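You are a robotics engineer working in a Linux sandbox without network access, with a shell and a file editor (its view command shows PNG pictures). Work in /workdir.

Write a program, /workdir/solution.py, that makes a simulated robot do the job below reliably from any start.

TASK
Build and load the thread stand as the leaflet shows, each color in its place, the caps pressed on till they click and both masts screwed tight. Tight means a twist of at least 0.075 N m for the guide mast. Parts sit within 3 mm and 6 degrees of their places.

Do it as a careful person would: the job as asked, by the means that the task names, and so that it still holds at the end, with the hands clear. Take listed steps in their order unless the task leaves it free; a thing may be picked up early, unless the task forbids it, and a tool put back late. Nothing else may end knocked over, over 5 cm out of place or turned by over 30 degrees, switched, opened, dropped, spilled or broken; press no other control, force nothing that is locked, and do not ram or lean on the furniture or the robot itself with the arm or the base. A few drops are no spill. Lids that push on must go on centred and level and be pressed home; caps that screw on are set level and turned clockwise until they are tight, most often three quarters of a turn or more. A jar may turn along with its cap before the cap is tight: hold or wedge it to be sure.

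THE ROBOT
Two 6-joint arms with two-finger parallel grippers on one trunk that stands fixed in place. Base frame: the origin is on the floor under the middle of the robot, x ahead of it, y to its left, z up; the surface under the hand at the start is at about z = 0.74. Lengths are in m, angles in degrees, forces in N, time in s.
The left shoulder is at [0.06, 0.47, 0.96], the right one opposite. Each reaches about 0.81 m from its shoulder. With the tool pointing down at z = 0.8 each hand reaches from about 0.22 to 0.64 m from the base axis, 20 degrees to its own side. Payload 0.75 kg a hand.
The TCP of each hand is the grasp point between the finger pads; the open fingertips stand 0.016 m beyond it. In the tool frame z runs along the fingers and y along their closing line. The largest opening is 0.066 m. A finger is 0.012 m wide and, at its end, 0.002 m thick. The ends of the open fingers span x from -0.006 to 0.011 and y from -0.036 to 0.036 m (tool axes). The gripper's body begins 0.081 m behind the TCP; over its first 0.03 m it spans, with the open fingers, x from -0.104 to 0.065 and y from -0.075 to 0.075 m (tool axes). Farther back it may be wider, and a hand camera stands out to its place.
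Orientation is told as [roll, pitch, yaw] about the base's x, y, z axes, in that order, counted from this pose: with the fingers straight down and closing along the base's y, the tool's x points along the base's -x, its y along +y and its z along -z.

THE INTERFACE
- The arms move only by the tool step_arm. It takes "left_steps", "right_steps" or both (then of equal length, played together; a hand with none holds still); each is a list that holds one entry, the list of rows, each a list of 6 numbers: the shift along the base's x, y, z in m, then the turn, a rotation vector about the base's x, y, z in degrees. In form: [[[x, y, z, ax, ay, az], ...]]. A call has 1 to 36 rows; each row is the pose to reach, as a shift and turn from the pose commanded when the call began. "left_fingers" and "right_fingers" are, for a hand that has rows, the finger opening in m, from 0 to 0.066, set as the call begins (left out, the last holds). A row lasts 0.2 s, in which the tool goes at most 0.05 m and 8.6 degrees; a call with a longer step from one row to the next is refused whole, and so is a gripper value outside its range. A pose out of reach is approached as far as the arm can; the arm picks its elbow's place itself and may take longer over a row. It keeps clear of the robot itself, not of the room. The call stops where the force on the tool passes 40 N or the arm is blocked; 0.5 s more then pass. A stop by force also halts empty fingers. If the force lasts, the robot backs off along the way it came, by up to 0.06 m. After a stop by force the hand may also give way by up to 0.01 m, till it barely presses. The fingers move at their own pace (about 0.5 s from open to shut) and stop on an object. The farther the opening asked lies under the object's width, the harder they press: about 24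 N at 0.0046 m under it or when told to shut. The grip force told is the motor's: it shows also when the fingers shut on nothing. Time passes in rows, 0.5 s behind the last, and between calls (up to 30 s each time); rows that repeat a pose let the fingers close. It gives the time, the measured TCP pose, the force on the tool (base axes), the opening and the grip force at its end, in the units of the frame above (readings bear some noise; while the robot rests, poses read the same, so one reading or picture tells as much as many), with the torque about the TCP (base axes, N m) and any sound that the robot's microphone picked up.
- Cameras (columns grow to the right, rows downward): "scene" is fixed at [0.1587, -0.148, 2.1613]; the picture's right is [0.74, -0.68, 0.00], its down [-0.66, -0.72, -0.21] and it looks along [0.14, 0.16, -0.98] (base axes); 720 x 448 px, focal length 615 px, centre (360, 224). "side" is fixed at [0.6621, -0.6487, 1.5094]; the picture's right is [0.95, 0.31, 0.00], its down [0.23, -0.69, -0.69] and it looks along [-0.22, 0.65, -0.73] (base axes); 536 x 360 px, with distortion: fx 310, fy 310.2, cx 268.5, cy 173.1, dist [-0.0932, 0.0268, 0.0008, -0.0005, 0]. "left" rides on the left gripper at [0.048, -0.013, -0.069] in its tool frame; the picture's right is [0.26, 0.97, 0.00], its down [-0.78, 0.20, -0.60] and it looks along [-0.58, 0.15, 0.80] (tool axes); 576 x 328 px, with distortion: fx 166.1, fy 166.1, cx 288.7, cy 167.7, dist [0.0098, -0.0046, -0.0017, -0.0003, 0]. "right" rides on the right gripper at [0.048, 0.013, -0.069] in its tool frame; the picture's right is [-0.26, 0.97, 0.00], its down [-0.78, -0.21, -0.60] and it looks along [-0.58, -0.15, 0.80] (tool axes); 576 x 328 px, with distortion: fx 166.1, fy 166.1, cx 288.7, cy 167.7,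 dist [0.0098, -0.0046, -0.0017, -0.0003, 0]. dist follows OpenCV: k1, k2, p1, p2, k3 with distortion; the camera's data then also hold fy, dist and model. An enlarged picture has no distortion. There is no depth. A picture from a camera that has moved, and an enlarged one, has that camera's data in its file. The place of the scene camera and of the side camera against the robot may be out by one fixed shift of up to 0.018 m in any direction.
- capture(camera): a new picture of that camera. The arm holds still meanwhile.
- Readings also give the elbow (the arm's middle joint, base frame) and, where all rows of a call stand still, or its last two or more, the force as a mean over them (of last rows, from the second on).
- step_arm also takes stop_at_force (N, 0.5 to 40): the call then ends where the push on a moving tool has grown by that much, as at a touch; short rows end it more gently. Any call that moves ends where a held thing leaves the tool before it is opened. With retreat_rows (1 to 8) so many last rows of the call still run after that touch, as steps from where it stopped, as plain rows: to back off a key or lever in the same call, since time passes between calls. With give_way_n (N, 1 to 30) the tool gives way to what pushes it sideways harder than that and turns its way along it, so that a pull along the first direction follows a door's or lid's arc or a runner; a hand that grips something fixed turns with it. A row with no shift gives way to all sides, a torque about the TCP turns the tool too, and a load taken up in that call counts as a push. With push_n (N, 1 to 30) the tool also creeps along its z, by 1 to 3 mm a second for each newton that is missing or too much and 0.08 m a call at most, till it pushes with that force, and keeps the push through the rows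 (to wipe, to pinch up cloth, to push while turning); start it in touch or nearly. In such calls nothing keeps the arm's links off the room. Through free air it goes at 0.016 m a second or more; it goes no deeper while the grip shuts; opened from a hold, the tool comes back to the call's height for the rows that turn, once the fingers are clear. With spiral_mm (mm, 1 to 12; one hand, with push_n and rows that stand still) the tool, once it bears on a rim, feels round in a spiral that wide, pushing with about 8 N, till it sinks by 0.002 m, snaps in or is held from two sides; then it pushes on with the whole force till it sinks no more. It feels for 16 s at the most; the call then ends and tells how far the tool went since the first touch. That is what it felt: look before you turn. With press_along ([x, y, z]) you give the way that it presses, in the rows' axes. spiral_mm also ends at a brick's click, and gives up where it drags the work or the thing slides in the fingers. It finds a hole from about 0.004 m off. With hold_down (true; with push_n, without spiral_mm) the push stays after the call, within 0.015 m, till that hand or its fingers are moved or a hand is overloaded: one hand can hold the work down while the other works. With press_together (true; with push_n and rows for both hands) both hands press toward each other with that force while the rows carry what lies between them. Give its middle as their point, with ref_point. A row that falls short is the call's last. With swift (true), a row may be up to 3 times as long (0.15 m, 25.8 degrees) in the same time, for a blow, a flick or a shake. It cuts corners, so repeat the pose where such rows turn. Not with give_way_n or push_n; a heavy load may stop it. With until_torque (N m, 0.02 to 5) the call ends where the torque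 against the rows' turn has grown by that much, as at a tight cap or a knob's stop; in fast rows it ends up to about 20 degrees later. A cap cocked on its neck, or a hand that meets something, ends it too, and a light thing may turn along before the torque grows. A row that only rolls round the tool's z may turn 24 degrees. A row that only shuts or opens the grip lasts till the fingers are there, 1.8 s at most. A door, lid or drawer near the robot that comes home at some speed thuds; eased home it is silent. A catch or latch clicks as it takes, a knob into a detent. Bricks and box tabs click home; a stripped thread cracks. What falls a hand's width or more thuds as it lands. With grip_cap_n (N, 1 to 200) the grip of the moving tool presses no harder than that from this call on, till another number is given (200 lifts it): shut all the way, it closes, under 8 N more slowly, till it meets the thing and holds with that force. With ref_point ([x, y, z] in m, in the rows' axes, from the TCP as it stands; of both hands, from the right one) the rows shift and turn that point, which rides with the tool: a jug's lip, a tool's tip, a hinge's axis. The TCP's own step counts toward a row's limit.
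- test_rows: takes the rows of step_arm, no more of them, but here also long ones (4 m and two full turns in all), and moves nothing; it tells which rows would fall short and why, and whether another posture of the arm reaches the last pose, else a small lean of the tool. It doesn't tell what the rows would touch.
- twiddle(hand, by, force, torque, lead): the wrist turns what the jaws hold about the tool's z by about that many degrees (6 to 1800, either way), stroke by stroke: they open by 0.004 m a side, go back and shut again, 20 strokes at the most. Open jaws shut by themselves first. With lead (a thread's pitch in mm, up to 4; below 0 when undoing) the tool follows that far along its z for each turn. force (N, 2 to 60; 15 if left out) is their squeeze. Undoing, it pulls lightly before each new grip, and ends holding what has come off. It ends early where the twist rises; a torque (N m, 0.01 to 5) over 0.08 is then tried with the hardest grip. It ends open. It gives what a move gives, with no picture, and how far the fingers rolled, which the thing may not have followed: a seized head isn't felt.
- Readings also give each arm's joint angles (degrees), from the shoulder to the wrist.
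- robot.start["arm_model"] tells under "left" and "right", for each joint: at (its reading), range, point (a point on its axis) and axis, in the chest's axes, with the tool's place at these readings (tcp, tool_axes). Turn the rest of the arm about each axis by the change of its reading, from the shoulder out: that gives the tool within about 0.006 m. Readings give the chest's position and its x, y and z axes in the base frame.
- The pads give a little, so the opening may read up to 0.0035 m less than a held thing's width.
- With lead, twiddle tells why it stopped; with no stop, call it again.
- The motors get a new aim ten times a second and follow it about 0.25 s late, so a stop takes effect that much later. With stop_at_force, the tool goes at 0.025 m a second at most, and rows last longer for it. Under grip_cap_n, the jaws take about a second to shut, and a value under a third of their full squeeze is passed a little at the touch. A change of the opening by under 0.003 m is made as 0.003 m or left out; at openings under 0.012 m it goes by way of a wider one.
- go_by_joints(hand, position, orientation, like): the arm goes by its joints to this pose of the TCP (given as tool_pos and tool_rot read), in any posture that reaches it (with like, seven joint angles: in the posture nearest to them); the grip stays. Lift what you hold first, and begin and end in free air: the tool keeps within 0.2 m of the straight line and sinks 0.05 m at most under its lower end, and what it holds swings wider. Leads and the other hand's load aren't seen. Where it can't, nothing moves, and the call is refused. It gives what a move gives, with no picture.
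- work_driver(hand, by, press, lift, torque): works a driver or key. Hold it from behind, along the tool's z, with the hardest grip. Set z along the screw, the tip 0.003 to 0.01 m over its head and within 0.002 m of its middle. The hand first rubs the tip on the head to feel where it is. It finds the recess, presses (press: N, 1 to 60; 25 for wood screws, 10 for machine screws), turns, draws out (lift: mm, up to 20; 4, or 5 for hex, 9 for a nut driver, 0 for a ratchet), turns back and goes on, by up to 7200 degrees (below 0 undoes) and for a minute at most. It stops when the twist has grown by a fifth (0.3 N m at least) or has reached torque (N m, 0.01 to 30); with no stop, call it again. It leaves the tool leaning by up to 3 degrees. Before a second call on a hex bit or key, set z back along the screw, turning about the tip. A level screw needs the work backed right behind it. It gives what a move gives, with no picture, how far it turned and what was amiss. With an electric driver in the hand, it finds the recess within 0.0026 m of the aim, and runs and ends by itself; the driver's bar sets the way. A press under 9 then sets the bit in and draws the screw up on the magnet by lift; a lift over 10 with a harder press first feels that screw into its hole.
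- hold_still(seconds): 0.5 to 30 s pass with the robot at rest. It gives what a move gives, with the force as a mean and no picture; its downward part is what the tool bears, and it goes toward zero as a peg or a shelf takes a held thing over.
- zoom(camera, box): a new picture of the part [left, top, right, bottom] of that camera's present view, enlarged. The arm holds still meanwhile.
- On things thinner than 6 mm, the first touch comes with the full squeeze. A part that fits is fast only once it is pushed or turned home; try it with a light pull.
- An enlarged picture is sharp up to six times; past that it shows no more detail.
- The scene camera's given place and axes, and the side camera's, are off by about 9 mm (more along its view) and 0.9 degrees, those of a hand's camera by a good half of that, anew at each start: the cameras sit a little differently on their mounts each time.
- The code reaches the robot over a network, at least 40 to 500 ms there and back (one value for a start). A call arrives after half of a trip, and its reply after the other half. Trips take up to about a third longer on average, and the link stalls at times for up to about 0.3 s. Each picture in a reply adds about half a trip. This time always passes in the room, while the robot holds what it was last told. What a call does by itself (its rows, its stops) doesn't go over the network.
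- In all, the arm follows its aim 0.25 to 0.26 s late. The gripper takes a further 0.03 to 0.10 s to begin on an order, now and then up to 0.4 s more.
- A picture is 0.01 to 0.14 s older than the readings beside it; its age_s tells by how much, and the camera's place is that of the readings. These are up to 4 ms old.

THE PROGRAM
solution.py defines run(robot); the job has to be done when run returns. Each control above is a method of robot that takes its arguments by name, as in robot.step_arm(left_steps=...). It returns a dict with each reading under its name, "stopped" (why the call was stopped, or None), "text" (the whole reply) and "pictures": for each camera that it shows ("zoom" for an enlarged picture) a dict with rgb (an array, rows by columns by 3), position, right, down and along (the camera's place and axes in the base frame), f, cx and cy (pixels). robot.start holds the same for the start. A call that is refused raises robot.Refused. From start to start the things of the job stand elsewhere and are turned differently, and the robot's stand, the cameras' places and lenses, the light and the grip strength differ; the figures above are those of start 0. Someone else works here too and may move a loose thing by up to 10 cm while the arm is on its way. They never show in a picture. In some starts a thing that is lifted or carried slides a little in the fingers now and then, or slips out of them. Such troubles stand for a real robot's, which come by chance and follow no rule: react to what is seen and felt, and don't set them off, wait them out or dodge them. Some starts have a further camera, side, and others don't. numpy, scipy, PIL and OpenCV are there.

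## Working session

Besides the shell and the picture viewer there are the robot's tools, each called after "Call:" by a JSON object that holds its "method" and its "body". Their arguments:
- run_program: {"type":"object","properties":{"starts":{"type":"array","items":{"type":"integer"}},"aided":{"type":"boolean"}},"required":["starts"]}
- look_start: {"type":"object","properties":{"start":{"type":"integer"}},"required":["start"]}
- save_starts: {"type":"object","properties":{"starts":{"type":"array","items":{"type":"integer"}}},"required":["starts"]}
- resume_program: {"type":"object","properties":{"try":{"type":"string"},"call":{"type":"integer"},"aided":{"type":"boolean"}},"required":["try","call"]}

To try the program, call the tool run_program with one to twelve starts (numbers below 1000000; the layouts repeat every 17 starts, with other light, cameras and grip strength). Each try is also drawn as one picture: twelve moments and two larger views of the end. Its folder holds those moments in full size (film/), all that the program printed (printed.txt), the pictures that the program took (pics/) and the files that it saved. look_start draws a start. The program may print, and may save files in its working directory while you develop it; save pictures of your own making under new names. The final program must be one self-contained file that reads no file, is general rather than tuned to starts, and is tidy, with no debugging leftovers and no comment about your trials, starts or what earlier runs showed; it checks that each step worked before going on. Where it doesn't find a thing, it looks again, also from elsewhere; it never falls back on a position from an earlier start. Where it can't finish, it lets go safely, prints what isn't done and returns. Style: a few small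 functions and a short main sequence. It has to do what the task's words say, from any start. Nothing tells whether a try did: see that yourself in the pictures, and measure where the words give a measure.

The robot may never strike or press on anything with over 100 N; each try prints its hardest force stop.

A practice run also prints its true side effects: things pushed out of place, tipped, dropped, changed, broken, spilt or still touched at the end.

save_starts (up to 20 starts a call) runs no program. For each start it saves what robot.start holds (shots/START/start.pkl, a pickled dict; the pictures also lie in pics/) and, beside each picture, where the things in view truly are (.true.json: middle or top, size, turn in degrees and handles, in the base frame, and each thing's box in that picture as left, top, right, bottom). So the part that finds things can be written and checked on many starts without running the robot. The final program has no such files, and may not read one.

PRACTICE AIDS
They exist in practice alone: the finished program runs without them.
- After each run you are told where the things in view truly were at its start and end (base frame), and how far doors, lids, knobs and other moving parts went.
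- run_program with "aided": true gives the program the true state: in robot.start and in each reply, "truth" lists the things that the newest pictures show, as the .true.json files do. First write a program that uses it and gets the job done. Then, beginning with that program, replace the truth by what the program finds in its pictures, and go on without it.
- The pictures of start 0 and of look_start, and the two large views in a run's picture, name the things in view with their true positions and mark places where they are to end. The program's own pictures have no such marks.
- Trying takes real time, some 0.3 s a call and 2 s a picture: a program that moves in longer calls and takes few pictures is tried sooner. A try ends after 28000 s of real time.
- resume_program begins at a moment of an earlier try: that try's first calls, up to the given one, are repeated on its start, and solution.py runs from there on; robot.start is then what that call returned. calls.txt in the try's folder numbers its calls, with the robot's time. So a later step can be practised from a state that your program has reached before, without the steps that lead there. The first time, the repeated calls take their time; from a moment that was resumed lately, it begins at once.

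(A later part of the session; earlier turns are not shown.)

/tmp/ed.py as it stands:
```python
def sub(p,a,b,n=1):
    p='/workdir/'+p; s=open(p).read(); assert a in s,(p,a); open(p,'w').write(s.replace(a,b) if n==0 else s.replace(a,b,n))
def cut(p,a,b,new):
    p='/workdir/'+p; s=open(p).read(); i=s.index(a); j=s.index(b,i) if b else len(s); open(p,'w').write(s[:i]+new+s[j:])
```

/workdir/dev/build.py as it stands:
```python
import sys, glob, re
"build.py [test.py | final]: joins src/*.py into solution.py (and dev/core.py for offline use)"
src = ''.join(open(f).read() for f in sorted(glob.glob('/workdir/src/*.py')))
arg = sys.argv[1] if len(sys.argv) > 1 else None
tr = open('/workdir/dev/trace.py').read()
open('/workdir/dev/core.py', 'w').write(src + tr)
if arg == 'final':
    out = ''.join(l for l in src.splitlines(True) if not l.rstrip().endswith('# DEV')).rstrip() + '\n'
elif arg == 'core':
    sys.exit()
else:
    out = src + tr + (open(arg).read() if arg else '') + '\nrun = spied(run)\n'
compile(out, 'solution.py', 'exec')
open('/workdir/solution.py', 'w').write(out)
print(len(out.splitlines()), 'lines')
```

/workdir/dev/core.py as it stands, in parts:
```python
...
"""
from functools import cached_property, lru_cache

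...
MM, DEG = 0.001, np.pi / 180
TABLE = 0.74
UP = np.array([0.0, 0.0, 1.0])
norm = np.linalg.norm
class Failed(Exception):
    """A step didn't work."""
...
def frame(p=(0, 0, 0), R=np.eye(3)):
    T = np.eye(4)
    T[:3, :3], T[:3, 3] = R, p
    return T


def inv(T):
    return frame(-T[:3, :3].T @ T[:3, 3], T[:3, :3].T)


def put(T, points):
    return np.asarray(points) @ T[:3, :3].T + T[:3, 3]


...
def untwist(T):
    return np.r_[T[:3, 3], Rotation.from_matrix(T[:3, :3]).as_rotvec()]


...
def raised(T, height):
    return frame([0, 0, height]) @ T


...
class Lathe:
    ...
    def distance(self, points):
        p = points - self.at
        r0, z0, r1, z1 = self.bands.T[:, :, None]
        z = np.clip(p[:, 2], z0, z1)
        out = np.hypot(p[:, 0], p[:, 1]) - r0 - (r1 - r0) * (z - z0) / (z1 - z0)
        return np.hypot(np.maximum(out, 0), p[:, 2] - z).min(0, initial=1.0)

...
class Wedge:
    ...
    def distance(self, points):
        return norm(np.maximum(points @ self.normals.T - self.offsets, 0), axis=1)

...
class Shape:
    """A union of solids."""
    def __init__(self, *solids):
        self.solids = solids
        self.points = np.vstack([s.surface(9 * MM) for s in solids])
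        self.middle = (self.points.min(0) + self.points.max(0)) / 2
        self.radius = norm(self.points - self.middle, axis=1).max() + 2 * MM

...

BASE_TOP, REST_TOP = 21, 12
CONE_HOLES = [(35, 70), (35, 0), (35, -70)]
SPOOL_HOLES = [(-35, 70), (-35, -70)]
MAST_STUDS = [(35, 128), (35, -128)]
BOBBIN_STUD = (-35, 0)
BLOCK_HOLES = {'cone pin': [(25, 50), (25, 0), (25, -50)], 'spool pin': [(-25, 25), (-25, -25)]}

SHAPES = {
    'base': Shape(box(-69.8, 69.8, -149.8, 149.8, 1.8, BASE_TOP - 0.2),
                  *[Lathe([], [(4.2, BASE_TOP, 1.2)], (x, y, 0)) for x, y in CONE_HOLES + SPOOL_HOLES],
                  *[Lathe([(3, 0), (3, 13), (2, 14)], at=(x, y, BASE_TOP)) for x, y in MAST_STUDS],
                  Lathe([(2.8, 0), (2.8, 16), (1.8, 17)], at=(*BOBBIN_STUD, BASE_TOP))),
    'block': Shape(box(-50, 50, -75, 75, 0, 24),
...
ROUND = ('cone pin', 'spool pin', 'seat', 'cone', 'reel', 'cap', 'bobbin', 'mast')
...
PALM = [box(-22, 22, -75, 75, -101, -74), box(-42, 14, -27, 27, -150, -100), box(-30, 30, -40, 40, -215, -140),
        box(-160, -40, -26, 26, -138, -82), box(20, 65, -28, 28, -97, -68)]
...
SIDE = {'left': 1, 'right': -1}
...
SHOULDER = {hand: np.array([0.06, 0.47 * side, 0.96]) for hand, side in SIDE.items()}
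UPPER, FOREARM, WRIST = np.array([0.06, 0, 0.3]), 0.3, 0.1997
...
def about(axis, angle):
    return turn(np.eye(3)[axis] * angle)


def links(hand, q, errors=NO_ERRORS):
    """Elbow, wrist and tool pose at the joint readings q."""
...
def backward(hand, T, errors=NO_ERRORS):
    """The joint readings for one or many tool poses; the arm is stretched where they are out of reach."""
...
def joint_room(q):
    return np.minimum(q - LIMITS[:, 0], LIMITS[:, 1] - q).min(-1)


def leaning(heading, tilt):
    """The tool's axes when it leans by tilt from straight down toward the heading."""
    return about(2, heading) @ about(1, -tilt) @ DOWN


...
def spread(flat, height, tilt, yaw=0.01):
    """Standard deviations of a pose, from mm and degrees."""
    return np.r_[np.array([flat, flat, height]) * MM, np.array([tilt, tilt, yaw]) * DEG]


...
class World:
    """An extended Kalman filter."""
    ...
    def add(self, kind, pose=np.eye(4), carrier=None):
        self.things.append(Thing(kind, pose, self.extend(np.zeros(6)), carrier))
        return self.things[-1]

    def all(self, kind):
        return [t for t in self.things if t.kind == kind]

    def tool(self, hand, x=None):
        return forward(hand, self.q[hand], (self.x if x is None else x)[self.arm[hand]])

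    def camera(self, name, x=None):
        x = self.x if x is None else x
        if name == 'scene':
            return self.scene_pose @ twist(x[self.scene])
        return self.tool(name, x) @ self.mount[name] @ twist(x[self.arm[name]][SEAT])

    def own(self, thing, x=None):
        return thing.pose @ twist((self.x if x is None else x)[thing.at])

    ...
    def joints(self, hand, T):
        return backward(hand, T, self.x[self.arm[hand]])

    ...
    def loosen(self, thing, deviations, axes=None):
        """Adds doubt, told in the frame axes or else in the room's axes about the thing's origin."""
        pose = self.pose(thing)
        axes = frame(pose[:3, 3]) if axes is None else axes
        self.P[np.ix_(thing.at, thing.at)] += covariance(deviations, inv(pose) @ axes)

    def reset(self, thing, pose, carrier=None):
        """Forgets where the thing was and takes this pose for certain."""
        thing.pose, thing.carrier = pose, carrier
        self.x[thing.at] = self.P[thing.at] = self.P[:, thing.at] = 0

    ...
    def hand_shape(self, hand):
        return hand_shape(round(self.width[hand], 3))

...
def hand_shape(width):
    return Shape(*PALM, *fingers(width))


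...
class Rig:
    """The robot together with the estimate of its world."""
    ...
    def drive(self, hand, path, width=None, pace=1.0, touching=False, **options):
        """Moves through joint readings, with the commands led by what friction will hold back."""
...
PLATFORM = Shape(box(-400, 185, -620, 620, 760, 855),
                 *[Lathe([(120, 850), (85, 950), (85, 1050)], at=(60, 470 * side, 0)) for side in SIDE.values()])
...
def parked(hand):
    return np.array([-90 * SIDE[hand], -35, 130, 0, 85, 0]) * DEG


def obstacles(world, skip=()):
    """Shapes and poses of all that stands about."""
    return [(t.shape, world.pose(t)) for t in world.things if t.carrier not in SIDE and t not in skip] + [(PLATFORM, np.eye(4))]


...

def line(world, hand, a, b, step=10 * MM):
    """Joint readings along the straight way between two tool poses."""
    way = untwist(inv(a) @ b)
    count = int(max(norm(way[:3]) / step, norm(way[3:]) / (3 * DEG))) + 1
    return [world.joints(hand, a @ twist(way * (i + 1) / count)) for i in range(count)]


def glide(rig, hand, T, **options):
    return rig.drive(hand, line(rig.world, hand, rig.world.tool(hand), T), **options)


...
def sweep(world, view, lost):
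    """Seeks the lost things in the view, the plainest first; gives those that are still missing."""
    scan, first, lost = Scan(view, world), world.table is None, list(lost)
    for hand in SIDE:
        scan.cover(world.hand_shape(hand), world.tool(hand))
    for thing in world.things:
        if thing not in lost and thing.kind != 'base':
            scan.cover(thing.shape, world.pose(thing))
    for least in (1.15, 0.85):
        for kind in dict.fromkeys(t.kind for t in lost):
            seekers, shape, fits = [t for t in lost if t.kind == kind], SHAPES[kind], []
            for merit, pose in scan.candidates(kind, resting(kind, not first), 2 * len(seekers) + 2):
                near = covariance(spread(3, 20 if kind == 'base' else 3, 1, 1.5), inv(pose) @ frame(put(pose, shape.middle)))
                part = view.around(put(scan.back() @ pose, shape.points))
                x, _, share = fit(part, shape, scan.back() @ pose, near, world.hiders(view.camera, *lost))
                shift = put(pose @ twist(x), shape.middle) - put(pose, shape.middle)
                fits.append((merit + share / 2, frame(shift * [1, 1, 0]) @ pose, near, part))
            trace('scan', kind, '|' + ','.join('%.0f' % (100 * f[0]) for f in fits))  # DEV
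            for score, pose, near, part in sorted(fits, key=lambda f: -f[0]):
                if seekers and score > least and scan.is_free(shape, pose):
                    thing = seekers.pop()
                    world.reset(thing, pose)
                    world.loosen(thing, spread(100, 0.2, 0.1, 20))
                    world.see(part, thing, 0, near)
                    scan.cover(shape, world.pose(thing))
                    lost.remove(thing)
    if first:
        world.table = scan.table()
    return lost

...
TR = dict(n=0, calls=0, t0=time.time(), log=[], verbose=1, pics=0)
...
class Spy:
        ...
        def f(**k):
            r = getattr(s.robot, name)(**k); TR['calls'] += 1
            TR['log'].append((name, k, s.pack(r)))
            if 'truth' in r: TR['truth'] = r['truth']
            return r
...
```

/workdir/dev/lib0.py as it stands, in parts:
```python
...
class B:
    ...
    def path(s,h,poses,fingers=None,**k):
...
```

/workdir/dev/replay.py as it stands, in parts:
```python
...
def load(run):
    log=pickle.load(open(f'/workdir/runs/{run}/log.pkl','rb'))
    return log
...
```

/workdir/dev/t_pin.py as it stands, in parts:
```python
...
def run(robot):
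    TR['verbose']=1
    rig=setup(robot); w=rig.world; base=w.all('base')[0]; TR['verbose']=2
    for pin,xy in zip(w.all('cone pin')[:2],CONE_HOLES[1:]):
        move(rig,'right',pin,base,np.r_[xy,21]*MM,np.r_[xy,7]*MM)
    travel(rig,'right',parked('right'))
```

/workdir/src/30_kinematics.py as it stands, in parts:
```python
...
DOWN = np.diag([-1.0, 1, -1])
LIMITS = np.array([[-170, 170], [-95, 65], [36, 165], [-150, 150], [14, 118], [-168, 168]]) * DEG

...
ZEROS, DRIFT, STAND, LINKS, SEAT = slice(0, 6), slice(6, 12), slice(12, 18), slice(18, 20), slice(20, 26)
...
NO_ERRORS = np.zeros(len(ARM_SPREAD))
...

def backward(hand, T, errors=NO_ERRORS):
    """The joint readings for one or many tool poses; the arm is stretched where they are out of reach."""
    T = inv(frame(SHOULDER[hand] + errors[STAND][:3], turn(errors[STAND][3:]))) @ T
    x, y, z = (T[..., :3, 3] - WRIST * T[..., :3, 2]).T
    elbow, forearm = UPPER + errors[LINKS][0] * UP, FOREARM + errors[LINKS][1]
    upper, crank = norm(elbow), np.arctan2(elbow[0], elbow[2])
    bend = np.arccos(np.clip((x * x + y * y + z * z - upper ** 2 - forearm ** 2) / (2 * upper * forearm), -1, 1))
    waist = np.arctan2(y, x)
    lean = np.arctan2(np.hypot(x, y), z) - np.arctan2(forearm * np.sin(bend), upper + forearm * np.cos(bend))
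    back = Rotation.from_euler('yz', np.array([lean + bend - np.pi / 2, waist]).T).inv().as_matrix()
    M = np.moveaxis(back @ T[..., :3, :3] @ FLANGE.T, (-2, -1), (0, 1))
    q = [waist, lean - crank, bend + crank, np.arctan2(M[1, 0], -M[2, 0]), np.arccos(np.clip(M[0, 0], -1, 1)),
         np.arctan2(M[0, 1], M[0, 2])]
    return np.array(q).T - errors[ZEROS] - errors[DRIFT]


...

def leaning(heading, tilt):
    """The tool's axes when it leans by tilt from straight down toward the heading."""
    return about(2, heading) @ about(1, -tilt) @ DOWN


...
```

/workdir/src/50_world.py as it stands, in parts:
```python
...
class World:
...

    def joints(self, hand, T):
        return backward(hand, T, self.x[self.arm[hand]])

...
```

```bash
cd /workdir && cat > src/70_plan.py <<'E'

# ---------------------------------------------------------------- choosing hands, grips and stops

PAD = np.array([4, 0, 9]) * MM
# For each kind: the heights at which it is gripped, its width there, and the opening that passes over it, in mm.
GRIPS = {'cone pin': ((66,), 8, 24), 'spool pin': ((52,), 8, 24), 'seat': ((21,), 20.5, 38), 'cone': ((48,), 35, 54),
         'reel': ((36,), 31.5, 50), 'cap': ((12,), 17, 32), 'bobbin': ((10,), 20.8, 36), 'mast': ((150, 120), 14, 30),
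         'guide': ((6,), 22, 36)}


class Site:
    """Where a thing goes: at xy of the host, or of the room, down from the height entry to seat, in mm."""

    def __init__(self, host, xy, entry, seat):
        self.host, self.xy, self.entry, self.seat = host, xy, entry, seat

    def pose(self, world, height):
        host = world.pose(self.host)
        return frame(put(host, np.r_[self.xy, height] * MM), about(2, np.arctan2(host[1, 0], host[0, 0])))


def grip_pose(point, R, depth=0):
    """The tool's pose in the frame of a thing that it holds at this point."""
    return frame(np.array(point) * MM, R) @ frame(-PAD - depth * MM * UP)


@lru_cache(None)
def grips(kind, lying):
    """Ways to hold a thing, each with its cost and the further cost of fitting the thing in that hold."""
    shape, heights = SHAPES[kind], GRIPS[kind][0]
    if kind == 'guide':
        found = [(abs(s) / 100 + abs(roll) / 10, (s / 40) ** 2 + abs(roll),
                  grip_pose([0, s, heights[0]], about(1, roll * DEG) @ leaning(90 * DEG, tilt * DEG), 2))
                 for s in (0, -35, -70, -115, -132) for tilt in (15, 30, 40, 47) for roll in (0, 10, -10, 20, -20, 28, -28)]
    elif lying:
        found = [(abs(share - 0.4) * 3 + depth / 3, 1, grip_pose([0, 0, share * shape.middle[2] * 2 / MM], leaning(0, tilt * DEG), depth))
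                 for share in (0.25, 0.4, 0.55, 0.7) for tilt in (-75, -60, -52, -45, 65, 75, 90, 105) for depth in (0, 3.5)]
    else:
        found = [(0, ((tilt - 35) / 35) ** 2, grip_pose([0, 0, height], leaning(0, tilt * DEG)))
                 for height in heights for tilt in (0, 15, 25, 35, 45, 55, 65)]
    palm = Shape(*PALM).points
    return [g for g in found if shape.distance(put(g[2], palm)).min() > 3 * MM]


@lru_cache(None)
def spins(count):
    return np.array([frame(R=about(2, a)) for a in np.arange(count) * 2 * np.pi / count])


def strains(world, hand, tools, rise):
    """How awkward each tool pose is for the arm that comes down to it by rise."""
    low, high = world.joints(hand, tools), world.joints(hand, raised(tools, rise))
    room = np.minimum(joint_room(low), joint_room(high))
    return np.where(room > 0, (8 * DEG / (room + 2 * DEG)) ** 2 + 0.15 * (low[:, 3] ** 2 + low[:, 5] ** 2), np.inf)


def crowding(world, hand, T, width, rise, things):
    """How tight the way down to the tool pose is."""
    points = arm_points(world, hand, world.joints(hand, T), hand_shape(width).points)
    if clearance(points, things) < 1.5 * MM:
        return np.inf
    gap = min(clearance(points + height * UP, things) for height in (10 * MM, rise / 2, rise))
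    return (8 * MM / gap) ** 2 if gap > 2.5 * MM else np.inf


def easiest(world, holds, poses, width, rise, things, count=1):
    """The cheapest of the holds (cost, hand, grip, ...) for a thing in one of the poses.

    Gives for each the whole cost, the hand, the grip, the thing's pose and what else the hold had.
    """
    queue, found = [], []
    for n, (cost, hand, grip, *_) in enumerate(holds):
        tools = poses @ grip
        costs = cost + strains(world, hand, tools, rise) + 8 * tools[:, 2, 1] ** 2
        queue += [(costs[i], n, i, False) for i in np.flatnonzero(costs < 40)]
    heapq.heapify(queue)
    while queue and len(found) < count:
        cost, n, i, checked = heapq.heappop(queue)
        _, hand, grip, *rest = holds[n]
        if any(grip is f[2] and hand == f[1] for f in found) or cost > 40:
            continue
        if checked:
            found.append((cost, hand, grip, poses[i], *rest))
        else:
            heapq.heappush(queue, (cost + crowding(world, hand, poses[i] @ grip, width, rise, things), n, i, True))
    return found


def stops(world, thing, site):
    """Sites where a thing may stand for a while, the nearest to its goal first."""
    base = world.all('base')[0]
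    if 'pin' in thing.kind:
        found = [Site(base, xy, BASE_TOP, PIN_FOOT) for xy in CONE_HOLES + SPOOL_HOLES]
    else:
        found = [Site(None, p[:2] / MM, TABLE / MM, TABLE / MM) for p in world.table_points() if p[0] < 0.62 and abs(p[1]) < 0.5]
    return sorted(found, key=lambda s: norm((s.pose(world, s.seat) - site.pose(world, site.seat))[:2, 3]))


def free_poses(world, thing, stop, things):
    """The poses in which the thing may be put at a stop."""
    poses = stop.pose(world, stop.seat) @ spins(24)
    table, height = world.table_points(), (stop.entry - stop.seat + 30) * MM

    def free(pose):
        points = put(pose, thing.shape.points)
        overhang = norm(points[::9, None, :2] - table[:, :2], axis=2).min(1).max()
        return overhang < 0.04 and clearance(np.vstack([points + 0.03 * UP * k for k in (1, 2)]) + (height - 0.03) * UP, things) > 25 * MM

    return poses[[free(poses[0])] * 24 if thing.kind in ROUND else [free(pose) for pose in poses]]


def next_leg(world, thing, site):
    """Hand and grip, the thing's pose turned to suit them, and the site to go to: the goal or a stop on the way."""
    things, width, pose = obstacles(world, thing), GRIPS[thing.kind][2] * MM, world.pose(thing)
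    turns = spins(48 if thing.kind in ROUND else 2)
    goal, depth = site.pose(world, site.seat) @ turns, (site.entry - site.seat) * MM + HOVER
    if thing.carrier in SIDE:
        starts = [(0, thing.carrier, inv(world.own(thing)), None, getattr(thing, 'fitting', 0))]
    else:
        holds = [(cost, hand, grip, fitting) for hand in SIDE for cost, fitting, grip in grips(thing.kind, pose[2, 2] < 0.7)]
        starts = easiest(world, holds, pose @ turns, width, HOVER, things, 14)
    legs = [(cost, hand, grip, start, end, site, fitting) for cost, hand, grip, end, start, fitting in
            easiest(world, [(s[0] + s[4], *s[1:]) for s in starts], goal, width, depth, things)]
    if not legs or legs[0][0] > 8:
        holds = [(cost + fitting, hand, grip) for hand in SIDE for cost, fitting, grip in grips(thing.kind, False)]
        ends = easiest(world, holds, goal, width, depth, things, 6)
        for stop in stops(world, thing, site) if starts and ends else []:
            if legs and min(l[0] for l in legs) < starts[0][0] + ends[0][0] + 6:
                break
            poses = free_poses(world, thing, stop, things)
            for pose in [poses] if thing.kind in ROUND else poses[:len(poses) // 2, None]:
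                rise = (stop.entry - stop.seat) * MM + HOVER
                pose = pose if thing.kind in ROUND else pose @ turns
                onward = easiest(world, ends, pose, width, rise, things) if len(pose) else []
                for cost, hand, grip, end, start, fitting in easiest(world, starts, pose, width, rise, things) if onward else []:
                    legs.append((cost + onward[0][0] + 3, hand, grip, start, end, stop, fitting))
    if not legs:
        raise Failed(f'no hand can bring the {thing} to its place')
    return min(legs, key=lambda leg: leg[0])
E
python3 - <<'E'
import sys; sys.path.insert(0,'/tmp')
from ed import *
sub('src/10_geometry.py',"from functools","import heapq\nfrom functools")
sub('src/20_parts.py',"BASE_TOP, REST_TOP = 21, 12","BASE_TOP, REST_TOP, PIN_FOOT = 21, 12, 8")
sub('src/66_survey.py',"world.table = scan.table()","world.table = put(scan.back(), scan.table())")
sub('src/50_world.py','''    def tool(self''','''    def table_points(self):
        return put(self.camera('scene'), self.table)

    def tool(self''')
p='src/65_motion.py'
cut(p,'def obstacles','def line','''def obstacles(world, *skip):
    """Shape, middle and inverse pose of all that stands about."""
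    found = [(t.shape, world.pose(t)) for t in world.things if t.carrier not in SIDE and t not in skip]
    return [(shape, put(pose, shape.middle), inv(pose)) for shape, pose in found + [(PLATFORM, np.eye(4))]]


def arm_points(world, hand, q, body):
    """Points of the forearm and of the body that the tool carries."""
    elbow, wrist, tool = links(hand, q, world.x[world.arm[hand]])
    axis = np.linspace(wrist, (wrist + elbow) / 2, 8)
    return np.vstack([put(tool, body), *(axis + 0.035 * way for way in np.r_[np.eye(3), -np.eye(3)])])


def clearance(points, things):
    """How far the points stay from the table and the things, up to 4 cm."""
    least, low, high = min(0.04, points[:, 2].min() - TABLE), points.min(0), points.max(0)
    for shape, middle, back in things:
        if least > 0 and norm(middle - np.clip(middle, low, high)) < shape.radius + least:
            local = put(back, points)
            near = (abs(local - shape.middle) < shape.half + least).all(1)
            if near.any():
                least = min(least, shape.distance(local[near]).min())
    return least


''')
sub(p,"SWING =","HOVER = 40 * MM\nSWING =")
sub('src/10_geometry.py',"        self.middle = (self.points.min(0) + self.points.max(0)) / 2\n","        self.middle, self.half = (self.points.max(0) + self.points.min(0)) / 2, np.ptp(self.points, axis=0) / 2\n")
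E
cat > src/80_job.py <<'E'

# ---------------------------------------------------------------- the job

def furnish(world):
    """Adds what stands in or under the things that were found."""
    block, guide = world.all('block')[0], world.all('guide')[0]
    for kind, holes in BLOCK_HOLES.items():
        for xy in holes:
            world.loosen(world.add(kind, frame(np.r_[xy, 6] * MM), block), spread(1, 0.5, 2))
    world.add('rests', world.pose(guide))


def nearest(world, kind, site):
    """The loose thing of this kind that is nearest to the site."""
    goal = site.pose(world, site.seat)[:3, 3]
    return min((t for t in world.all(kind) if not t.done), key=lambda t: norm(world.pose(t)[:3, 3] - goal))
E
cat > dev/plan_all.py <<'E'
import sys; sys.path.insert(0,'/workdir/dev')
from core import *
import itertools
def world_of(n):
    L,table=pickle.load(open('/workdir/dev/layout%d.pkl'%n,'rb')); w=World(np.eye(4)); w.table=table
    for h in SIDE: w.q[h]=parked(h); w.width[h]=.066
    for k,T in L: w.add(k,T)
    furnish(w); return w
def go(w,thing,site,out):
    for leg in range(3):
        t0=time.time()
        try: cost,hand,grip,start,end,stop,fitting=next_leg(w,thing,site)
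        except Failed as e: out.append('**%s FAIL %.0fs**'%(thing.kind,time.time()-t0)); break
        tilt=np.arctan2(grip[0,2],-grip[2,2])/DEG if thing.kind!='guide' else np.arccos(-grip[2,2])/DEG
        p=put(grip,PAD)/MM
        out.append('%s%s%.0f'%(thing.kind[0]+thing.kind[-1] if leg==0 else '>',hand[0].upper(),tilt)+('@%.0f'%p[2] if thing.kind=='mast' else '@%.0f/%.0f'%(p[1],np.arcsin(grip[2,1])/DEG) if thing.kind=='guide' else '')+':%.0f'%cost+('(%.0fs)'%(time.time()-t0) if time.time()-t0>3 else ''))
        w.reset(thing,end)
        if stop is site: break
    w.reset(thing,site.pose(w,site.seat)); thing.done=True
if __name__=='__main__':
  for n in map(int,sys.argv[1:]):
    w=world_of(n); base=w.all('base')[0]; out=[]; t0=time.time()
    def each(kind,sites):
        r=[]
        for s in sites: t=nearest(w,kind,s) if kind not in('cone','reel') else [t for t in w.all(kind) if not t.done][0]; go(w,t,s,out); r.append(t)
        return r
    far=lambda xys:sorted(xys,key=lambda xy:-put(w.pose(base),np.r_[xy,0]*MM)[1])
    pins=each('cone pin',[Site(base,xy,21,8) for xy in far(CONE_HOLES)])
    each('seat',[Site(p,(0,0),90,13) for p in pins[::-1]]); each('cone',[Site(p,(0,0),90,17) for p in pins[::-1]])
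    pins=each('spool pin',[Site(base,xy,21,8) for xy in far(SPOOL_HOLES)])
    each('reel',[Site(p,(0,0),76,13) for p in pins[::-1]]); each('cap',[Site(p,(0,0),76,65) for p in pins])
    each('bobbin',[Site(base,BOBBIN_STUD,38,21)]); each('mast',[Site(base,xy,35,21) for xy in far(MAST_STUDS)])
    each('guide',[Site(base,(35,0),195,181)])
    print(n,'%.0fs'%(time.time()-t0),' '.join(out).replace(' >','>'),flush=True)
E
python3 dev/build.py core; export OMP_NUM_THREADS=1 OPENBLAS_NUM_THREADS=1; (timeout 550 python3 dev/plan_all.py 0 1 2 > /tmp/a.txt 2>&1 & timeout 550 python3 dev/plan_all.py 3 4 14 > /tmp/b.txt 2>&1; wait); cat /tmp/a.txt /tmp/b.txt
```

```text
0 11s cnR45:5>L25:0 cnR45:2 cnR25:1 stR35:1 stL15:2 stL15:2 ceL35:1 ceL25:1 ceL15:1 snR45:2 snR25:1 rlL25:1 rlL15:1 cpR45:3 cpR25:1 bnR35:3 mtR-45@70:6>L25@150:0 mtR65@70:3 geL31@-133/10:29(5s)
1 13s cnR25:1 cnR25:1 cnR15:1 stR15:1 stL45:4 stL25:2 ceL35:5>R15:1 **cone FAIL 0s** ceL25:1 snR25:1 snR15:1 rlR15:1 rlR25:1 cpR25:2 cpR15:2 bnR15:2 mtR-60@96:4 mtR65@70:3 geR30@-133/0:17(4s)
2 11s cnR55:5 cnR35:1 cnR25:1 stL35:2 stL25:2 stL15:1 ceL35:1 ceL25:1 ceL15:1 snR45:2 snR15:1 rlR25:1 rlL15:1 cpR45:4 cpR25:2 bnR35:3 mtL105@70:6 mtR-52@70:3 geL40@-133/0:18(5s)
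3 13s cnR35:1 cnR25:1 cnR15:1 stL0:4>R25:1 stL45:3 stL25:2 ceL15:4>R25:1 ceL45:2 ceL25:1 snR25:1 snR15:1 rlL45:2 rlL15:1 cpR25:2 cpR15:2 bnR15:2 mtR-60@96:3 mtR75@70:3 geL47@-116/0:13(5s)
4 12s cnR35:1 cnR25:1 cnR15:1 stR15:1 stL25:2 stL15:1 ceL35:1 ceL25:1 ceL15:1 snR45:4 snR15:1 rlL25:4>R15:1 rlL25:1 cpL25:1 cpR25:2 **bobbin FAIL 0s** mtR90@96:7 mtR65@70:3 geL47@-116/0:15(5s)
14 12s cnR25:1 cnR15:1 cnR15:1 stR25:1 stL35:5>R15:1 stR45:3 ceL45:6>R15:1 ceL45:6>R15:1 ceL25:5>R45:2 snR15:1 snR15:1 rlL45:6>R15:1 rlL45:6 cpR15:2 cpR15:2 bnR25:2 mtR75@70:3 mtR75@70:3 geR31@-133/-10:33(3s)
```

```bash
cd /workdir && export OMP_NUM_THREADS=1 OPENBLAS_NUM_THREADS=1; (timeout 550 python3 dev/plan_all.py 5 6 7 8 9 10 > /tmp/a.txt 2>&1 & timeout 550 python3 dev/plan_all.py 11 12 13 15 16 > /tmp/b.txt 2>&1; wait); cat /tmp/a.txt /tmp/b.txt; python3 - <<'E'
import pickle,numpy as np
np.set_printoptions(precision=3,suppress=True)
for n in range(17):
    L,_=pickle.load(open('/workdir/dev/layout%d.pkl'%n,'rb'))
    print(n,[(k,T[:2,3],round(d,3)) for k,T in L for d in [float(min(np.hypot(T[0,3]-.06,T[1,3]-s*.47) for s in(1,-1)))] if d>.62 and k not in('leaflet','guide','base','mast')])
E
```

```text
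5 9s cnR25:1 cnR15:1 cnR15:1 stR45:3 stL0:4>R25:1 stL35:2 ceL35:5>R15:1 ceL45:6>R15:1 ceL35:1 snR15:1 snR15:1 rlL35:6>R15:1 rlL25:1 cpR25:2 cpR0:2 bnR25:2 mtR-52@70:3 mtR-52@70:3 geR30@-36/0:7
6 11s cnR25:1 cnR15:1 cnR15:1 stR15:1 stR45:3 stL35:2 ceL25:4>R15:1 ceL45:4 **cone FAIL 0s** snR25:1 snR15:1 rlR15:1 rlL35:1 cpR25:2 cpR15:1 bnR15:2 mtR65@71:6 mtR75@70:3 geR40@-71/0:11(4s)
7 10s cnR55:4 cnR35:1 cnR25:1 stL35:2 stL25:1 stL25:2 ceL35:2 ceL25:1 ceL15:1 snR45:2 snR15:1 rlL25:1 rlL45:2 cpR45:2 cpR35:2 bnR35:4 mtR65@70:6>L25@150:0 mtR-75@123:4 geR40@-133/0:16(5s)
8 8s cnR25:1 cnR15:1 cnR15:1 stR25:1 stR35:2 stL35:2 ceR45:2 ceL0:4>R25:1 ceR25:1 snR15:1 snR15:1 rlL45:6>R15:1 rlL25:1 cpR25:1 cpR45:5 bnR15:2 mtR-52@70:3 mtR65@70:3 geR30@-71/0:8
9 11s cnR25:1 cnR25:1 cnR15:1 stR35:2 stL55:4 stL35:2 ceL15:5>R15:1 ceL45:3 ceL35:1 snR25:1 snR15:1 rlL45:4 rlL25:1 cpR25:1 cpR15:1 bnR15:2 mtR-75@123:5 mtR65@70:3 geR30@-116/0:12(4s)
10 13s cnR35:1 cnR25:1 cnR15:1 stR25:1 stR45:2 stL25:2 ceL25:5>R15:1 ceL45:2 ceL25:1 snR25:1 snR15:1 rlL45:2 rlL25:1 cpR25:2 cpR0:2 bnR25:2 mtR65@45:15>L25@150:0 mtR90@96:6 geR30@-133/0:16(4s)
11 11s cnR45:2 cnR25:1 cnR25:1 stR25:1 stL35:2 stL25:2 ceL45:3 ceL35:2 ceL25:1 snR35:1 snR15:1 rlL35:1 rlL25:1 cpR35:1 cpR15:1 bnR15:2 mtR90@70:9>L25@150:0 mtR65@70:3 geL31@-116/10:26(5s)
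12 11s cnR55:3 cnR35:1 cnR25:1 stL45:3 stL25:1 stL25:2 ceL45:2 ceL25:1 ceL25:1 snR35:2 snR15:1 rlL45:3 rlL15:1 cpR35:2 cpR15:1 bnR35:3 **mast FAIL 1s** mtR75@70:3 geR31@-116/-10:24(5s)
13 9s cnR45:2 cnR35:1 cnR25:1 stR35:1 stL45:3 stL35:2 ceL0:4>R25:1 ceR35:1 ceL35:1 snR35:1 snR15:1 rlL45:3 rlL25:1 cpR35:2 cpR25:1 bnR25:3 mtR65@96:6>L25@150:0 **mast FAIL 0s** geR25@-71/-20:31(3s)
15 11s cnR35:1 cnR25:1 cnR15:1 stL0:5>R25:1 stL45:3 stL35:1 ceR25:1 ceL35:2 ceL25:1 snR25:1 snR15:1 rlL45:2 rlL25:1 cpL25:1 cpR15:2 bnR15:2 mtR-60@96:4 mtR75@70:3 geR31@-116/-10:24(4s)
16 9s cnR35:1 cnR25:1 cnR15:1 stR35:1 stL35:6>R25:1 stL25:6>R35:2 ceL25:5>R15:1 ceL35:5>R25:1 ceR35:1 snR25:1 snR15:1 rlR15:1 rlL35:1 cpR25:2 cpR15:1 bnR15:2 **mast FAIL 1s** mtR75@70:3 **guide FAIL 0s**
0 [('cone', array([0.699, 0.26 ]), 0.673), ('cap', array([ 0.696, -0.191]), 0.694)]
1 [('cone', array([ 0.703, -0.107]), 0.738)]
2 []
3 []
4 [('bobbin', array([ 0.676, -0.215]), 0.667)]
5 [('cone', array([0.651, 0.109]), 0.693), ('bobbin', array([ 0.687, -0.35 ]), 0.638)]
6 [('cone', array([0.717, 0.135]), 0.738), ('reel', array([0.636, 0.132]), 0.668)]
7 [('cap', array([ 0.658, -0.214]), 0.65), ('reel', array([0.712, 0.216]), 0.7)]
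8 [('cap', array([ 0.734, -0.298]), 0.696)]
9 []
10 []
11 [('cap', array([ 0.639, -0.228]), 0.628)]
12 [('reel', array([0.694, 0.155]), 0.708)]
13 [('reel', array([0.681, 0.153]), 0.697)]
14 [('cone', array([0.624, 0.125]), 0.661), ('reel', array([0.619, 0.021]), 0.717)]
15 [('seat', array([0.67 , 0.241]), 0.651), ('seat', array([0.664, 0.146]), 0.686)]
16 [('cone', array([0.586, 0.131]), 0.626)]
```

```bash
cd /workdir && cat > dev/t_reach.py <<'E'
def run(robot):
    TR['verbose']=2
    rig=Rig(robot); w=rig.world; h='right'
    rig.drive('left',[parked('left')])
    for tilt,z in ((45,.95),(58,.95),(15,1.0)):
        b=25*DEG; R=leaning(b,tilt*DEG)
        def at(d): return frame(SHOULDER[h]*[1,1,0]+[d*np.cos(b),d*np.sin(b),z]+WRIST*R[:,2]-WRIST*R[2,2]*UP,R)
        rig.drive(h,[backward(h,at(.55))]) if tilt!=58 else glide(rig,h,at(.57))
        for d in (.57,.58,.585,.59,.595,.6):
            q=backward(h,at(d))
            try: r=glide(rig,h,at(d))
            except Failed as e: print(e); r=rig.reading
            print(tilt,d,'want',q/DEG,'got',w.q[h]/DEG,untwist(inv(at(d))@w.tool(h))[:3]/MM,'out of reach' in r['text'])
        glide(rig,h,at(.56))
    print(r['text'])
    # through the wrist's singular pose
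    R=leaning(b,45*DEG); q=backward(h,frame(SHOULDER[h]*[1,1,0]+[.7*np.cos(b),.7*np.sin(b),.97],R)); rig.drive(h,[q])
    for q5 in (12,6,2,-6,-15,-30,-6,6,20):
        q[4]=q5*DEG; rig.drive(h,[q.copy()]); print('q5',q5,w.q[h]/DEG,rig.reading['right_joint angles'])
E
sed -i "s/TR\['verbose'\]=2/TR['verbose']=1/" dev/t_reach.py; python3 dev/build.py dev/t_reach.py
```

```text
1230 lines
```

Call:
{"method": "run_program", "body": {"starts": [28]}}

```text
start 28: the program ran to its end; ended at 53 s after 35 calls; force stops 8, the hardest at 46 N; side effects: none; picture: runs/019_start28/film.png
truly, at the start (base frame, m): thread stand base middle [0.478, -0.012, 0.759], turned -89.0 degrees; cone pin middle [0.434, -0.219, 0.791], turned -100.0 degrees; cone seat middle [0.313, 0.318, 0.756], turned -86.0 degrees; thread cone middle [0.409, 0.382, 0.775], turned -174.0 degrees; cone pin middle [0.425, -0.268, 0.791], turned -100.0 degrees; cone seat middle [0.356, 0.081, 0.756], turned -49.0 degrees; thread cone middle [0.437, 0.205, 0.775], turned -92.0 degrees; cone pin middle [0.416, -0.317, 0.791], turned -100.0 degrees; cone seat middle [0.356, 0.205, 0.756], turned 122.0 degrees; thread cone middle [0.501, 0.315, 0.775], turned 166.0 degrees; spool pin middle [0.38, -0.234, 0.784], turned -100.0 degrees; thread reel middle [0.626, 0.375, 0.765], turned -17.0 degrees; spool pin middle [0.371, -0.284, 0.784], turned -100.0 degrees; thread reel middle [0.588, 0.483, 0.765], turned 153.0 degrees; wound bobbin middle [0.3, -0.203, 0.746], turned -169.0 degrees; thread guide middle [0.614, 0.035, 0.756], turned -94.0 degrees
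truly, at the end (base frame, m): thread stand base middle [0.478, -0.012, 0.759], turned -89.0 degrees; cone pin middle [0.434, -0.219, 0.791], turned -100.0 degrees; cone seat middle [0.313, 0.318, 0.756], turned -86.0 degrees; thread cone middle [0.409, 0.382, 0.775], turned -174.0 degrees; cone pin middle [0.425, -0.268, 0.791], turned -100.0 degrees; cone seat middle [0.356, 0.081, 0.756], turned -49.0 degrees; thread cone middle [0.437, 0.205, 0.775], turned -92.0 degrees; cone pin middle [0.416, -0.317, 0.791], turned -100.0 degrees; cone seat middle [0.356, 0.205, 0.756], turned 122.0 degrees; thread cone middle [0.501, 0.315, 0.775], turned 166.0 degrees; spool pin middle [0.38, -0.234, 0.784], turned -100.0 degrees; thread reel middle [0.626, 0.375, 0.765], turned -17.0 degrees; spool pin middle [0.371, -0.284, 0.784], turned -100.0 degrees; thread reel middle [0.588, 0.483, 0.765], turned 153.0 degrees; wound bobbin middle [0.3, -0.203, 0.746], turned -169.0 degrees; thread guide middle [0.614, 0.035, 0.756], turned -94.0 degrees
w the measured one
15 0.595 want [25.   57.31 11.31  0.   96.38 -0.  ] got [25.15 57.35 18.92 -0.75 98.54  0.34] [65.01 -1.03 40.87] False
   drive #24 r t36 slack [-0.26 -0.89 -7.92  0.84 -3.24 -0.49] err [-0.09  0.21 -7.52  0.64 -2.99 -0.29] F [-6.1 -3.8 -1.1] w 66.1 stopped in row 4 (right hand): the force on the tool passed its limit at 40 N (the readings are from after the stop); the commanded pose is now the measured one
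the right hand was stopped: stopped in row 4 (right hand): the force on the tool passed its limit at 40 N (the readings are from after the stop); the commanded pose is now the measured one
15 0.6 want [25.   57.48 11.31  0.   96.21 -0.  ] got [25.09 57.27 18.83 -0.64 99.21  0.29] [71.58 -1.26 37.97] False
clock: 36.4
left_tool_pos: [0.0584, 0.2949, 1.0168]
left_tool_rot: [-0.1, -1.7, -90.1]
left_ft_force: [0.2, -0.7, 0.6]
left_torque: [0.01, -0.05, 0.02]
left_width: 0.0661
left_gripper_force: 0.0
left_joint angles: [90.5, -36.4, 0.0, 130.2, 0.1, 84.5, 0.3]
left_elbow: [0.061, 0.5998, 1.2371]
right_tool_pos: [0.5974, -0.2208, 0.9448]
right_tool_rot: [-0.6, -4.7, 24.7]
right_ft_force: [-6.1, -3.8, -1.1]
right_torque: [-0.04, 0.25, -0.05]
right_width: 0.0661
right_gripper_force: 0.0
right_joint angles: [25.1, 57.5, 0.0, 18.4, -0.7, 99.4, 0.3]
right_elbow: [0.3182, -0.3488, 1.0709]
right joints allow a turn about the tool's z of: [170.0, -170.0]
chest position: [-0.0002, -0.0002, 0.9601]
chest axes: [[1.0, 0.0, 0.0], [0.0, 1.0, 0.0], [0.0, 0.0, 1.0]]
stops so far: 8, the hardest at 46 N
stopped in row 4 (right hand): the force on the tool passed its limit at 40 N (the readings are from after the stop); the commanded pose is now the measured one
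q5 12 [24.82 46.78 45.58  2.09 11.94 -1.65] [24.8, 46.9, 0.0, 45.4, 1.9, 12.0, -1.5]
q5 6 [25.23 46.62 45.64 -4.03  6.25  3.86] [25.2, 46.8, 0.0, 45.3, -3.3, 6.5, 3.1]
q5 2 [24.84 46.55 45.69 -0.11  2.66  0.17] [24.8, 46.7, 0.0, 45.4, 1.4, 2.8, -1.4]
q5 -6 [25.09 46.58 45.25 -1.09 -6.22  0.91] [25.1, 46.7, 0.0, 45.1, -0.8, -6.1, 0.6]
q5 -15 [ 24.97  46.62  44.71   0.45 -14.43  -0.06] [25.0, 46.6, 0.0, 44.8, 0.3, -14.4, 0.0]
q5 -30 [ 24.93  46.65  44.97  -1.01 -30.32   0.71] [24.9, 46.7, 0.0, 45.0, -1.0, -30.3, 0.7]
q5 -6 [25.13 46.61 45.82  0.29 -5.73 -0.26] [25.1, 46.7, 0.0, 45.7, 0.7, -5.7, -0.7]
q5 6 [24.84 46.49 45.4  -2.24  6.21  2.24] [24.9, 46.6, 0.0, 45.2, -2.9, 6.4, 2.9]
q5 20 [25.24 47.1  45.58 -0.48 19.82  0.35] [25.2, 47.1, 0.0, 45.5, -0.5, 19.9, 0.3]
real time 31 s, cpu 1 s, calls 35
```

```bash
cd /workdir && grep -v "^the right" runs/019_start28/printed.txt | head -28 | cut -c1-170
```

```text
45 0.57 want [25.   50.74 41.59  0.   42.67 -0.  ] got [24.84 51.02 41.12 -0.11 42.96 -0.25] [ 0.07 -2.3   0.78] False
45 0.58 want [25.   54.98 33.46  0.   46.56  0.  ] got [25.18 55.12 33.24  0.14 46.64  0.1 ] [0.   2.62 0.42] False
45 0.585 want [25.   57.79 27.99 -0.   49.22  0.  ] got [24.8  58.23 26.96 -0.26 50.1   0.17] [ 0.04 -3.25 -0.18] False
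45 0.59 want [25.   62.12 19.45  0.   53.43  0.  ] got [25.27 61.99 18.84 -0.19 53.28  0.17] [-5.79  2.97 -3.83] False
   drive #7 r t12 slack [-0.    4.04 -8.32  0.06  3.53  0.  ] err [ 0.17  2.94 -7.92 -0.14  3.28  0.2 ] F [14.7 7.8 -1.4] w 66.1 stopped in row 2 (right hand): the force 
45 0.595 want [25.   66.25 11.31  0.   57.44  0.  ] got [24.83 63.32 19.23  0.14 54.16 -0.2 ] [15.63 -1.72  6.01] False
   drive #8 r t13 slack [ 0.14  3.02 -8.33  0.03  1.15  0.2 ] err [-0.03  4.12 -7.93  0.23  1.4  -0.  ] F [-13.1 -6.2 -3.1] w 66.1 stopped in row 4 (right hand): the forc
45 0.6 want [25.   66.35 11.31 -0.   57.34  0.  ] got [25.03 62.23 19.24 -0.23 55.93  0.  ] [15.38 -0.23 -7.18] False
58 0.57 want [25.   51.86 46.25  0.   23.9  -0.  ] got [24.84 52.04 45.8   0.79 24.06 -0.49] [-1.11 -0.89  0.27] False
58 0.58 want [25.   55.42 39.37 -0.   27.21  0.  ] got [25.05 55.5  39.37 -0.13 27.23  0.09] [0.96 0.47 0.54] False
58 0.585 want [25.   57.55 35.22 -0.   29.23  0.  ] got [24.83 57.62 34.96  0.73 29.51 -0.67] [-0.25 -1.   -0.16] False
58 0.59 want [25.   60.12 30.2   0.   31.69 -0.  ] got [25.13 59.44 31.67 -0.36 30.69  0.11] [ 0.62  1.04 -0.61] False
58 0.595 want [25.   63.64 23.23 -0.   35.13  0.  ] got [24.99 63.55 20.64 -0.36 37.11  0.18] [-14.03  -0.95  -8.69] False
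   drive #16 r t24 slack [-0.14  8.45 -8.6   0.46  1.81 -0.44] err [ 0.03  7.35 -8.2   0.26  1.56 -0.24] F [-25.7 -10.7 -4.4] w 66.1 stopped in row 3 (right hand): the fo
58 0.6 want [25.   69.62 11.31 -0.   41.07  0.  ] got [24.97 62.27 19.51 -0.26 39.52  0.24] [-25.77  -0.91 -25.93] False
15 0.57 want [25.   56.47 11.31  0.   97.22 -0.  ] got [25.15 54.16 17.86 -0.44 93.88  0.51] [12.69  0.13 11.2 ] False
   drive #20 r t32 slack [-0.31  0.19 -8.35  0.89  0.9  -0.67] err [-0.14  1.29 -7.95  0.69  1.15 -0.47] F [5.6 2.3 -0.3] w 66.1 stopped in row 2 (right hand): the force 
15 0.58 want [25.   56.81 11.31 -0.   96.88  0.  ] got [25.14 55.52 19.26 -0.69 95.73  0.47] [36.84 -0.91 29.26] False
   drive #21 r t33 slack [-0.22  0.6  -8.1   0.69  0.45 -0.69] err [-0.05  1.7  -7.7   0.49  0.7  -0.49] F [0.2 0.1 0.3] w 66.1 stopped in row 3 (right hand): the force o
15 0.585 want [25.   56.98 11.31 -0.   96.71 -0.  ] got [25.05 55.29 19.01 -0.49 96.01  0.49] [41.18 -1.24 24.27] False
   drive #22 r t34 slack [-0.13  0.65 -8.62  0.76 -0.67 -0.55] err [-0.13  1.75 -8.22  0.56 -0.42 -0.35] F [-10.3 -4.5 -2.4] w 66.1 stopped in row 3 (right hand): the for
15 0.59 want [25.   57.15 11.31  0.   96.54 -0.  ] got [25.13 55.4  19.53 -0.56 96.97  0.35] [51.43 -0.64 26.39] False
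   drive #23 r t35 slack [-0.32 -1.13 -8.01  0.95 -2.41 -0.54] err [-0.15 -0.03 -7.61  0.75 -2.16 -0.34] F [5.9 2.3 -0.6] w 66.1 stopped in row 2 (right hand): the force 
15 0.595 want [25.   57.31 11.31  0.   96.38 -0.  ] got [25.15 57.35 18.92 -0.75 98.54  0.34] [65.01 -1.03 40.87] False
   drive #24 r t36 slack [-0.26 -0.89 -7.92  0.84 -3.24 -0.49] err [-0.09  0.21 -7.52  0.64 -2.99 -0.29] F [-6.1 -3.8 -1.1] w 66.1 stopped in row 4 (right hand): the forc
15 0.6 want [25.   57.48 11.31  0.   96.21 -0.  ] got [25.09 57.27 18.83 -0.64 99.21  0.29] [71.58 -1.26 37.97] False
clock: 36.4
left_tool_pos: [0.0584, 0.2949, 1.0168]
```

```bash
cd /workdir && python3 - <<'E'
import sys; sys.path.insert(0,'/tmp')
from ed import *
p='src/30_kinematics.py'
sub(p,"[36, 165], [-150, 150], [14, 118]","[28, 165], [-150, 150], [-98, 118]")
sub(p,'''def backward(hand, T, errors=NO_ERRORS):
    """The joint readings for one or many tool poses; the arm is stretched where they are out of reach."""''','''def backward(hand, T, errors=NO_ERRORS, near=np.zeros(6)):
    """The joint readings, nearest to near, for one or many tool poses; the arm is stretched if they are too far."""''')
sub(p,"/ (2 * upper * forearm), -1, 1))","/ (2 * upper * forearm), -1, 0.972))")
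cut(p,"    return np.array(q).T - errors","def leaning",'''    q = np.array(q).T
    q, flipped = [(v - errors[ZEROS] - errors[DRIFT] + np.pi) % (2 * np.pi) - np.pi
                  for v in (q, q * [1, 1, 1, 1, -1, 1] + [0, 0, 0, np.pi, 0, np.pi])]
    return np.where((norm(q - near, axis=-1) <= norm(flipped - near, axis=-1))[..., None], q, flipped)


def joint_room(q):
    """How far the joints are from their limits, and the wrist from lying straight."""
    return np.minimum(np.minimum(q - LIMITS[:, 0], LIMITS[:, 1] - q).min(-1), abs(q[..., 4]) - 7 * DEG)


''')
sub('src/50_world.py','''    def joints(self, hand, T):
        return backward(hand, T, self.x[self.arm[hand]])''','''    def joints(self, hand, T, near=np.zeros(6)):
        return backward(hand, T, self.x[self.arm[hand]], near)''')
p='src/70_plan.py'
sub(p,'''    low, high = world.joints(hand, tools), world.joints(hand, raised(tools, rise))
    room = np.minimum(joint_room(low), joint_room(high))
''','''    low = world.joints(hand, tools)
    high = world.joints(hand, raised(tools, rise), low)
    room = np.minimum(joint_room(low), joint_room(high)) * (low[:, 4] * high[:, 4] > 0)
''')
sub(p,"(0, 15, 25, 35, 45, 55, 65)]","(0, 15, 25, 35, 43, 50, 57, 65, 75)]")
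sub('dev/plan_all.py',"""out.append('**%s FAIL %.0fs**'%(thing.kind,time.time()-t0))""","""out.append('**%s FAIL %s**'%(thing.kind,TR.get('why')))""")
sub('dev/plan_all.py',"""        out.append('%s%s%.0f'""","""        if cost>7 or stop is not site or leg or thing.kind in('mast','guide'): out.append('%s%s%.0f'""")
sub(p,"        for stop in stops(world","        TR['why'] = len(starts), len(ends)  # DEV\n        for stop in stops(world")
E
python3 dev/build.py core; export OMP_NUM_THREADS=1 OPENBLAS_NUM_THREADS=1; (timeout 550 python3 dev/plan_all.py 0 1 2 3 4 5 6 7 8 > /tmp/a.txt 2>&1 & timeout 550 python3 dev/plan_all.py 9 10 11 12 13 14 15 16 > /tmp/b.txt 2>&1; wait); cat /tmp/a.txt /tmp/b.txt
```

```text
0 13s mtR75@70:5>L25@150:0 mtR75@70:2 geL31@-133/10:29(6s)
1 17s ceL65:5>R15:1 ceR65:11 mtR65@96:4 mtR75@70:2 geR30@-133/0:17(6s)
2 14s mtL105@70:4 mtR75@70:2 geL40@-133/0:18(6s)
3 14s stL0:4>R25:1 ceL15:4>R25:1 mtR-60@96:3 mtR75@70:2 geL47@-116/0:13(5s)
4 12s **bobbin FAIL (4, 0)** mtR90@96:5 mtR75@70:2 geL47@-116/0:15(5s)
5 11s stL43:5>R15:1 ceL50:6>R15:1 ceL43:5>R15:1 rlL43:5>R15:1 mtR-45@70:3 mtR90@70:2 geR30@-36/0:7
6 14s ceL65:4>R15:1 ceL57:11 mtR65@71:5 mtR75@70:2 geR40@-71/0:11(5s)
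7 13s mtR75@70:5>L25@150:0 mtR-45@70:3 geR40@-133/0:16(6s)
8 9s ceL43:5>R15:1 rlL65:5>R15:1 mtR-52@70:3 mtR75@70:2 geR30@-71/0:8
9 14s ceL35:4>R15:1 mtR-60@96:4 mtR75@70:2 geR30@-116/0:12(5s)
10 17s ceL65:4>R15:1 mtR65@45:13>L35@150:0 mtR90@70:5 geR30@-133/0:16(6s)
11 14s mtR105@96:7>L25@150:0 mtR75@70:2 geL31@-116/10:26(6s)
12 12s **mast FAIL (4, 6)** mtR75@70:2 geR31@-116/-10:24(5s)
13 9s ceL0:4>R35:1 mtR65@96:7 **mast FAIL (0, 6)** geR25@-71/-20:31(3s)
14 14s stL35:5>R15:1 ceL43:5>R15:1 ceL50:5>R15:1 rlL65:5>R15:1 mtR75@96:3 mtR90@70:2 geR31@-133/-10:33(4s)
15 14s stL15:5>R25:1 mtR-60@96:3 mtR75@70:2 geR31@-116/-10:24(5s)
16 11s stL57:5>R25:1 ceL65:4>R25:1 ceL35:4>R25:1 **mast FAIL (3, 6)** mtR75@70:2 **guide FAIL (0, 6)**
```

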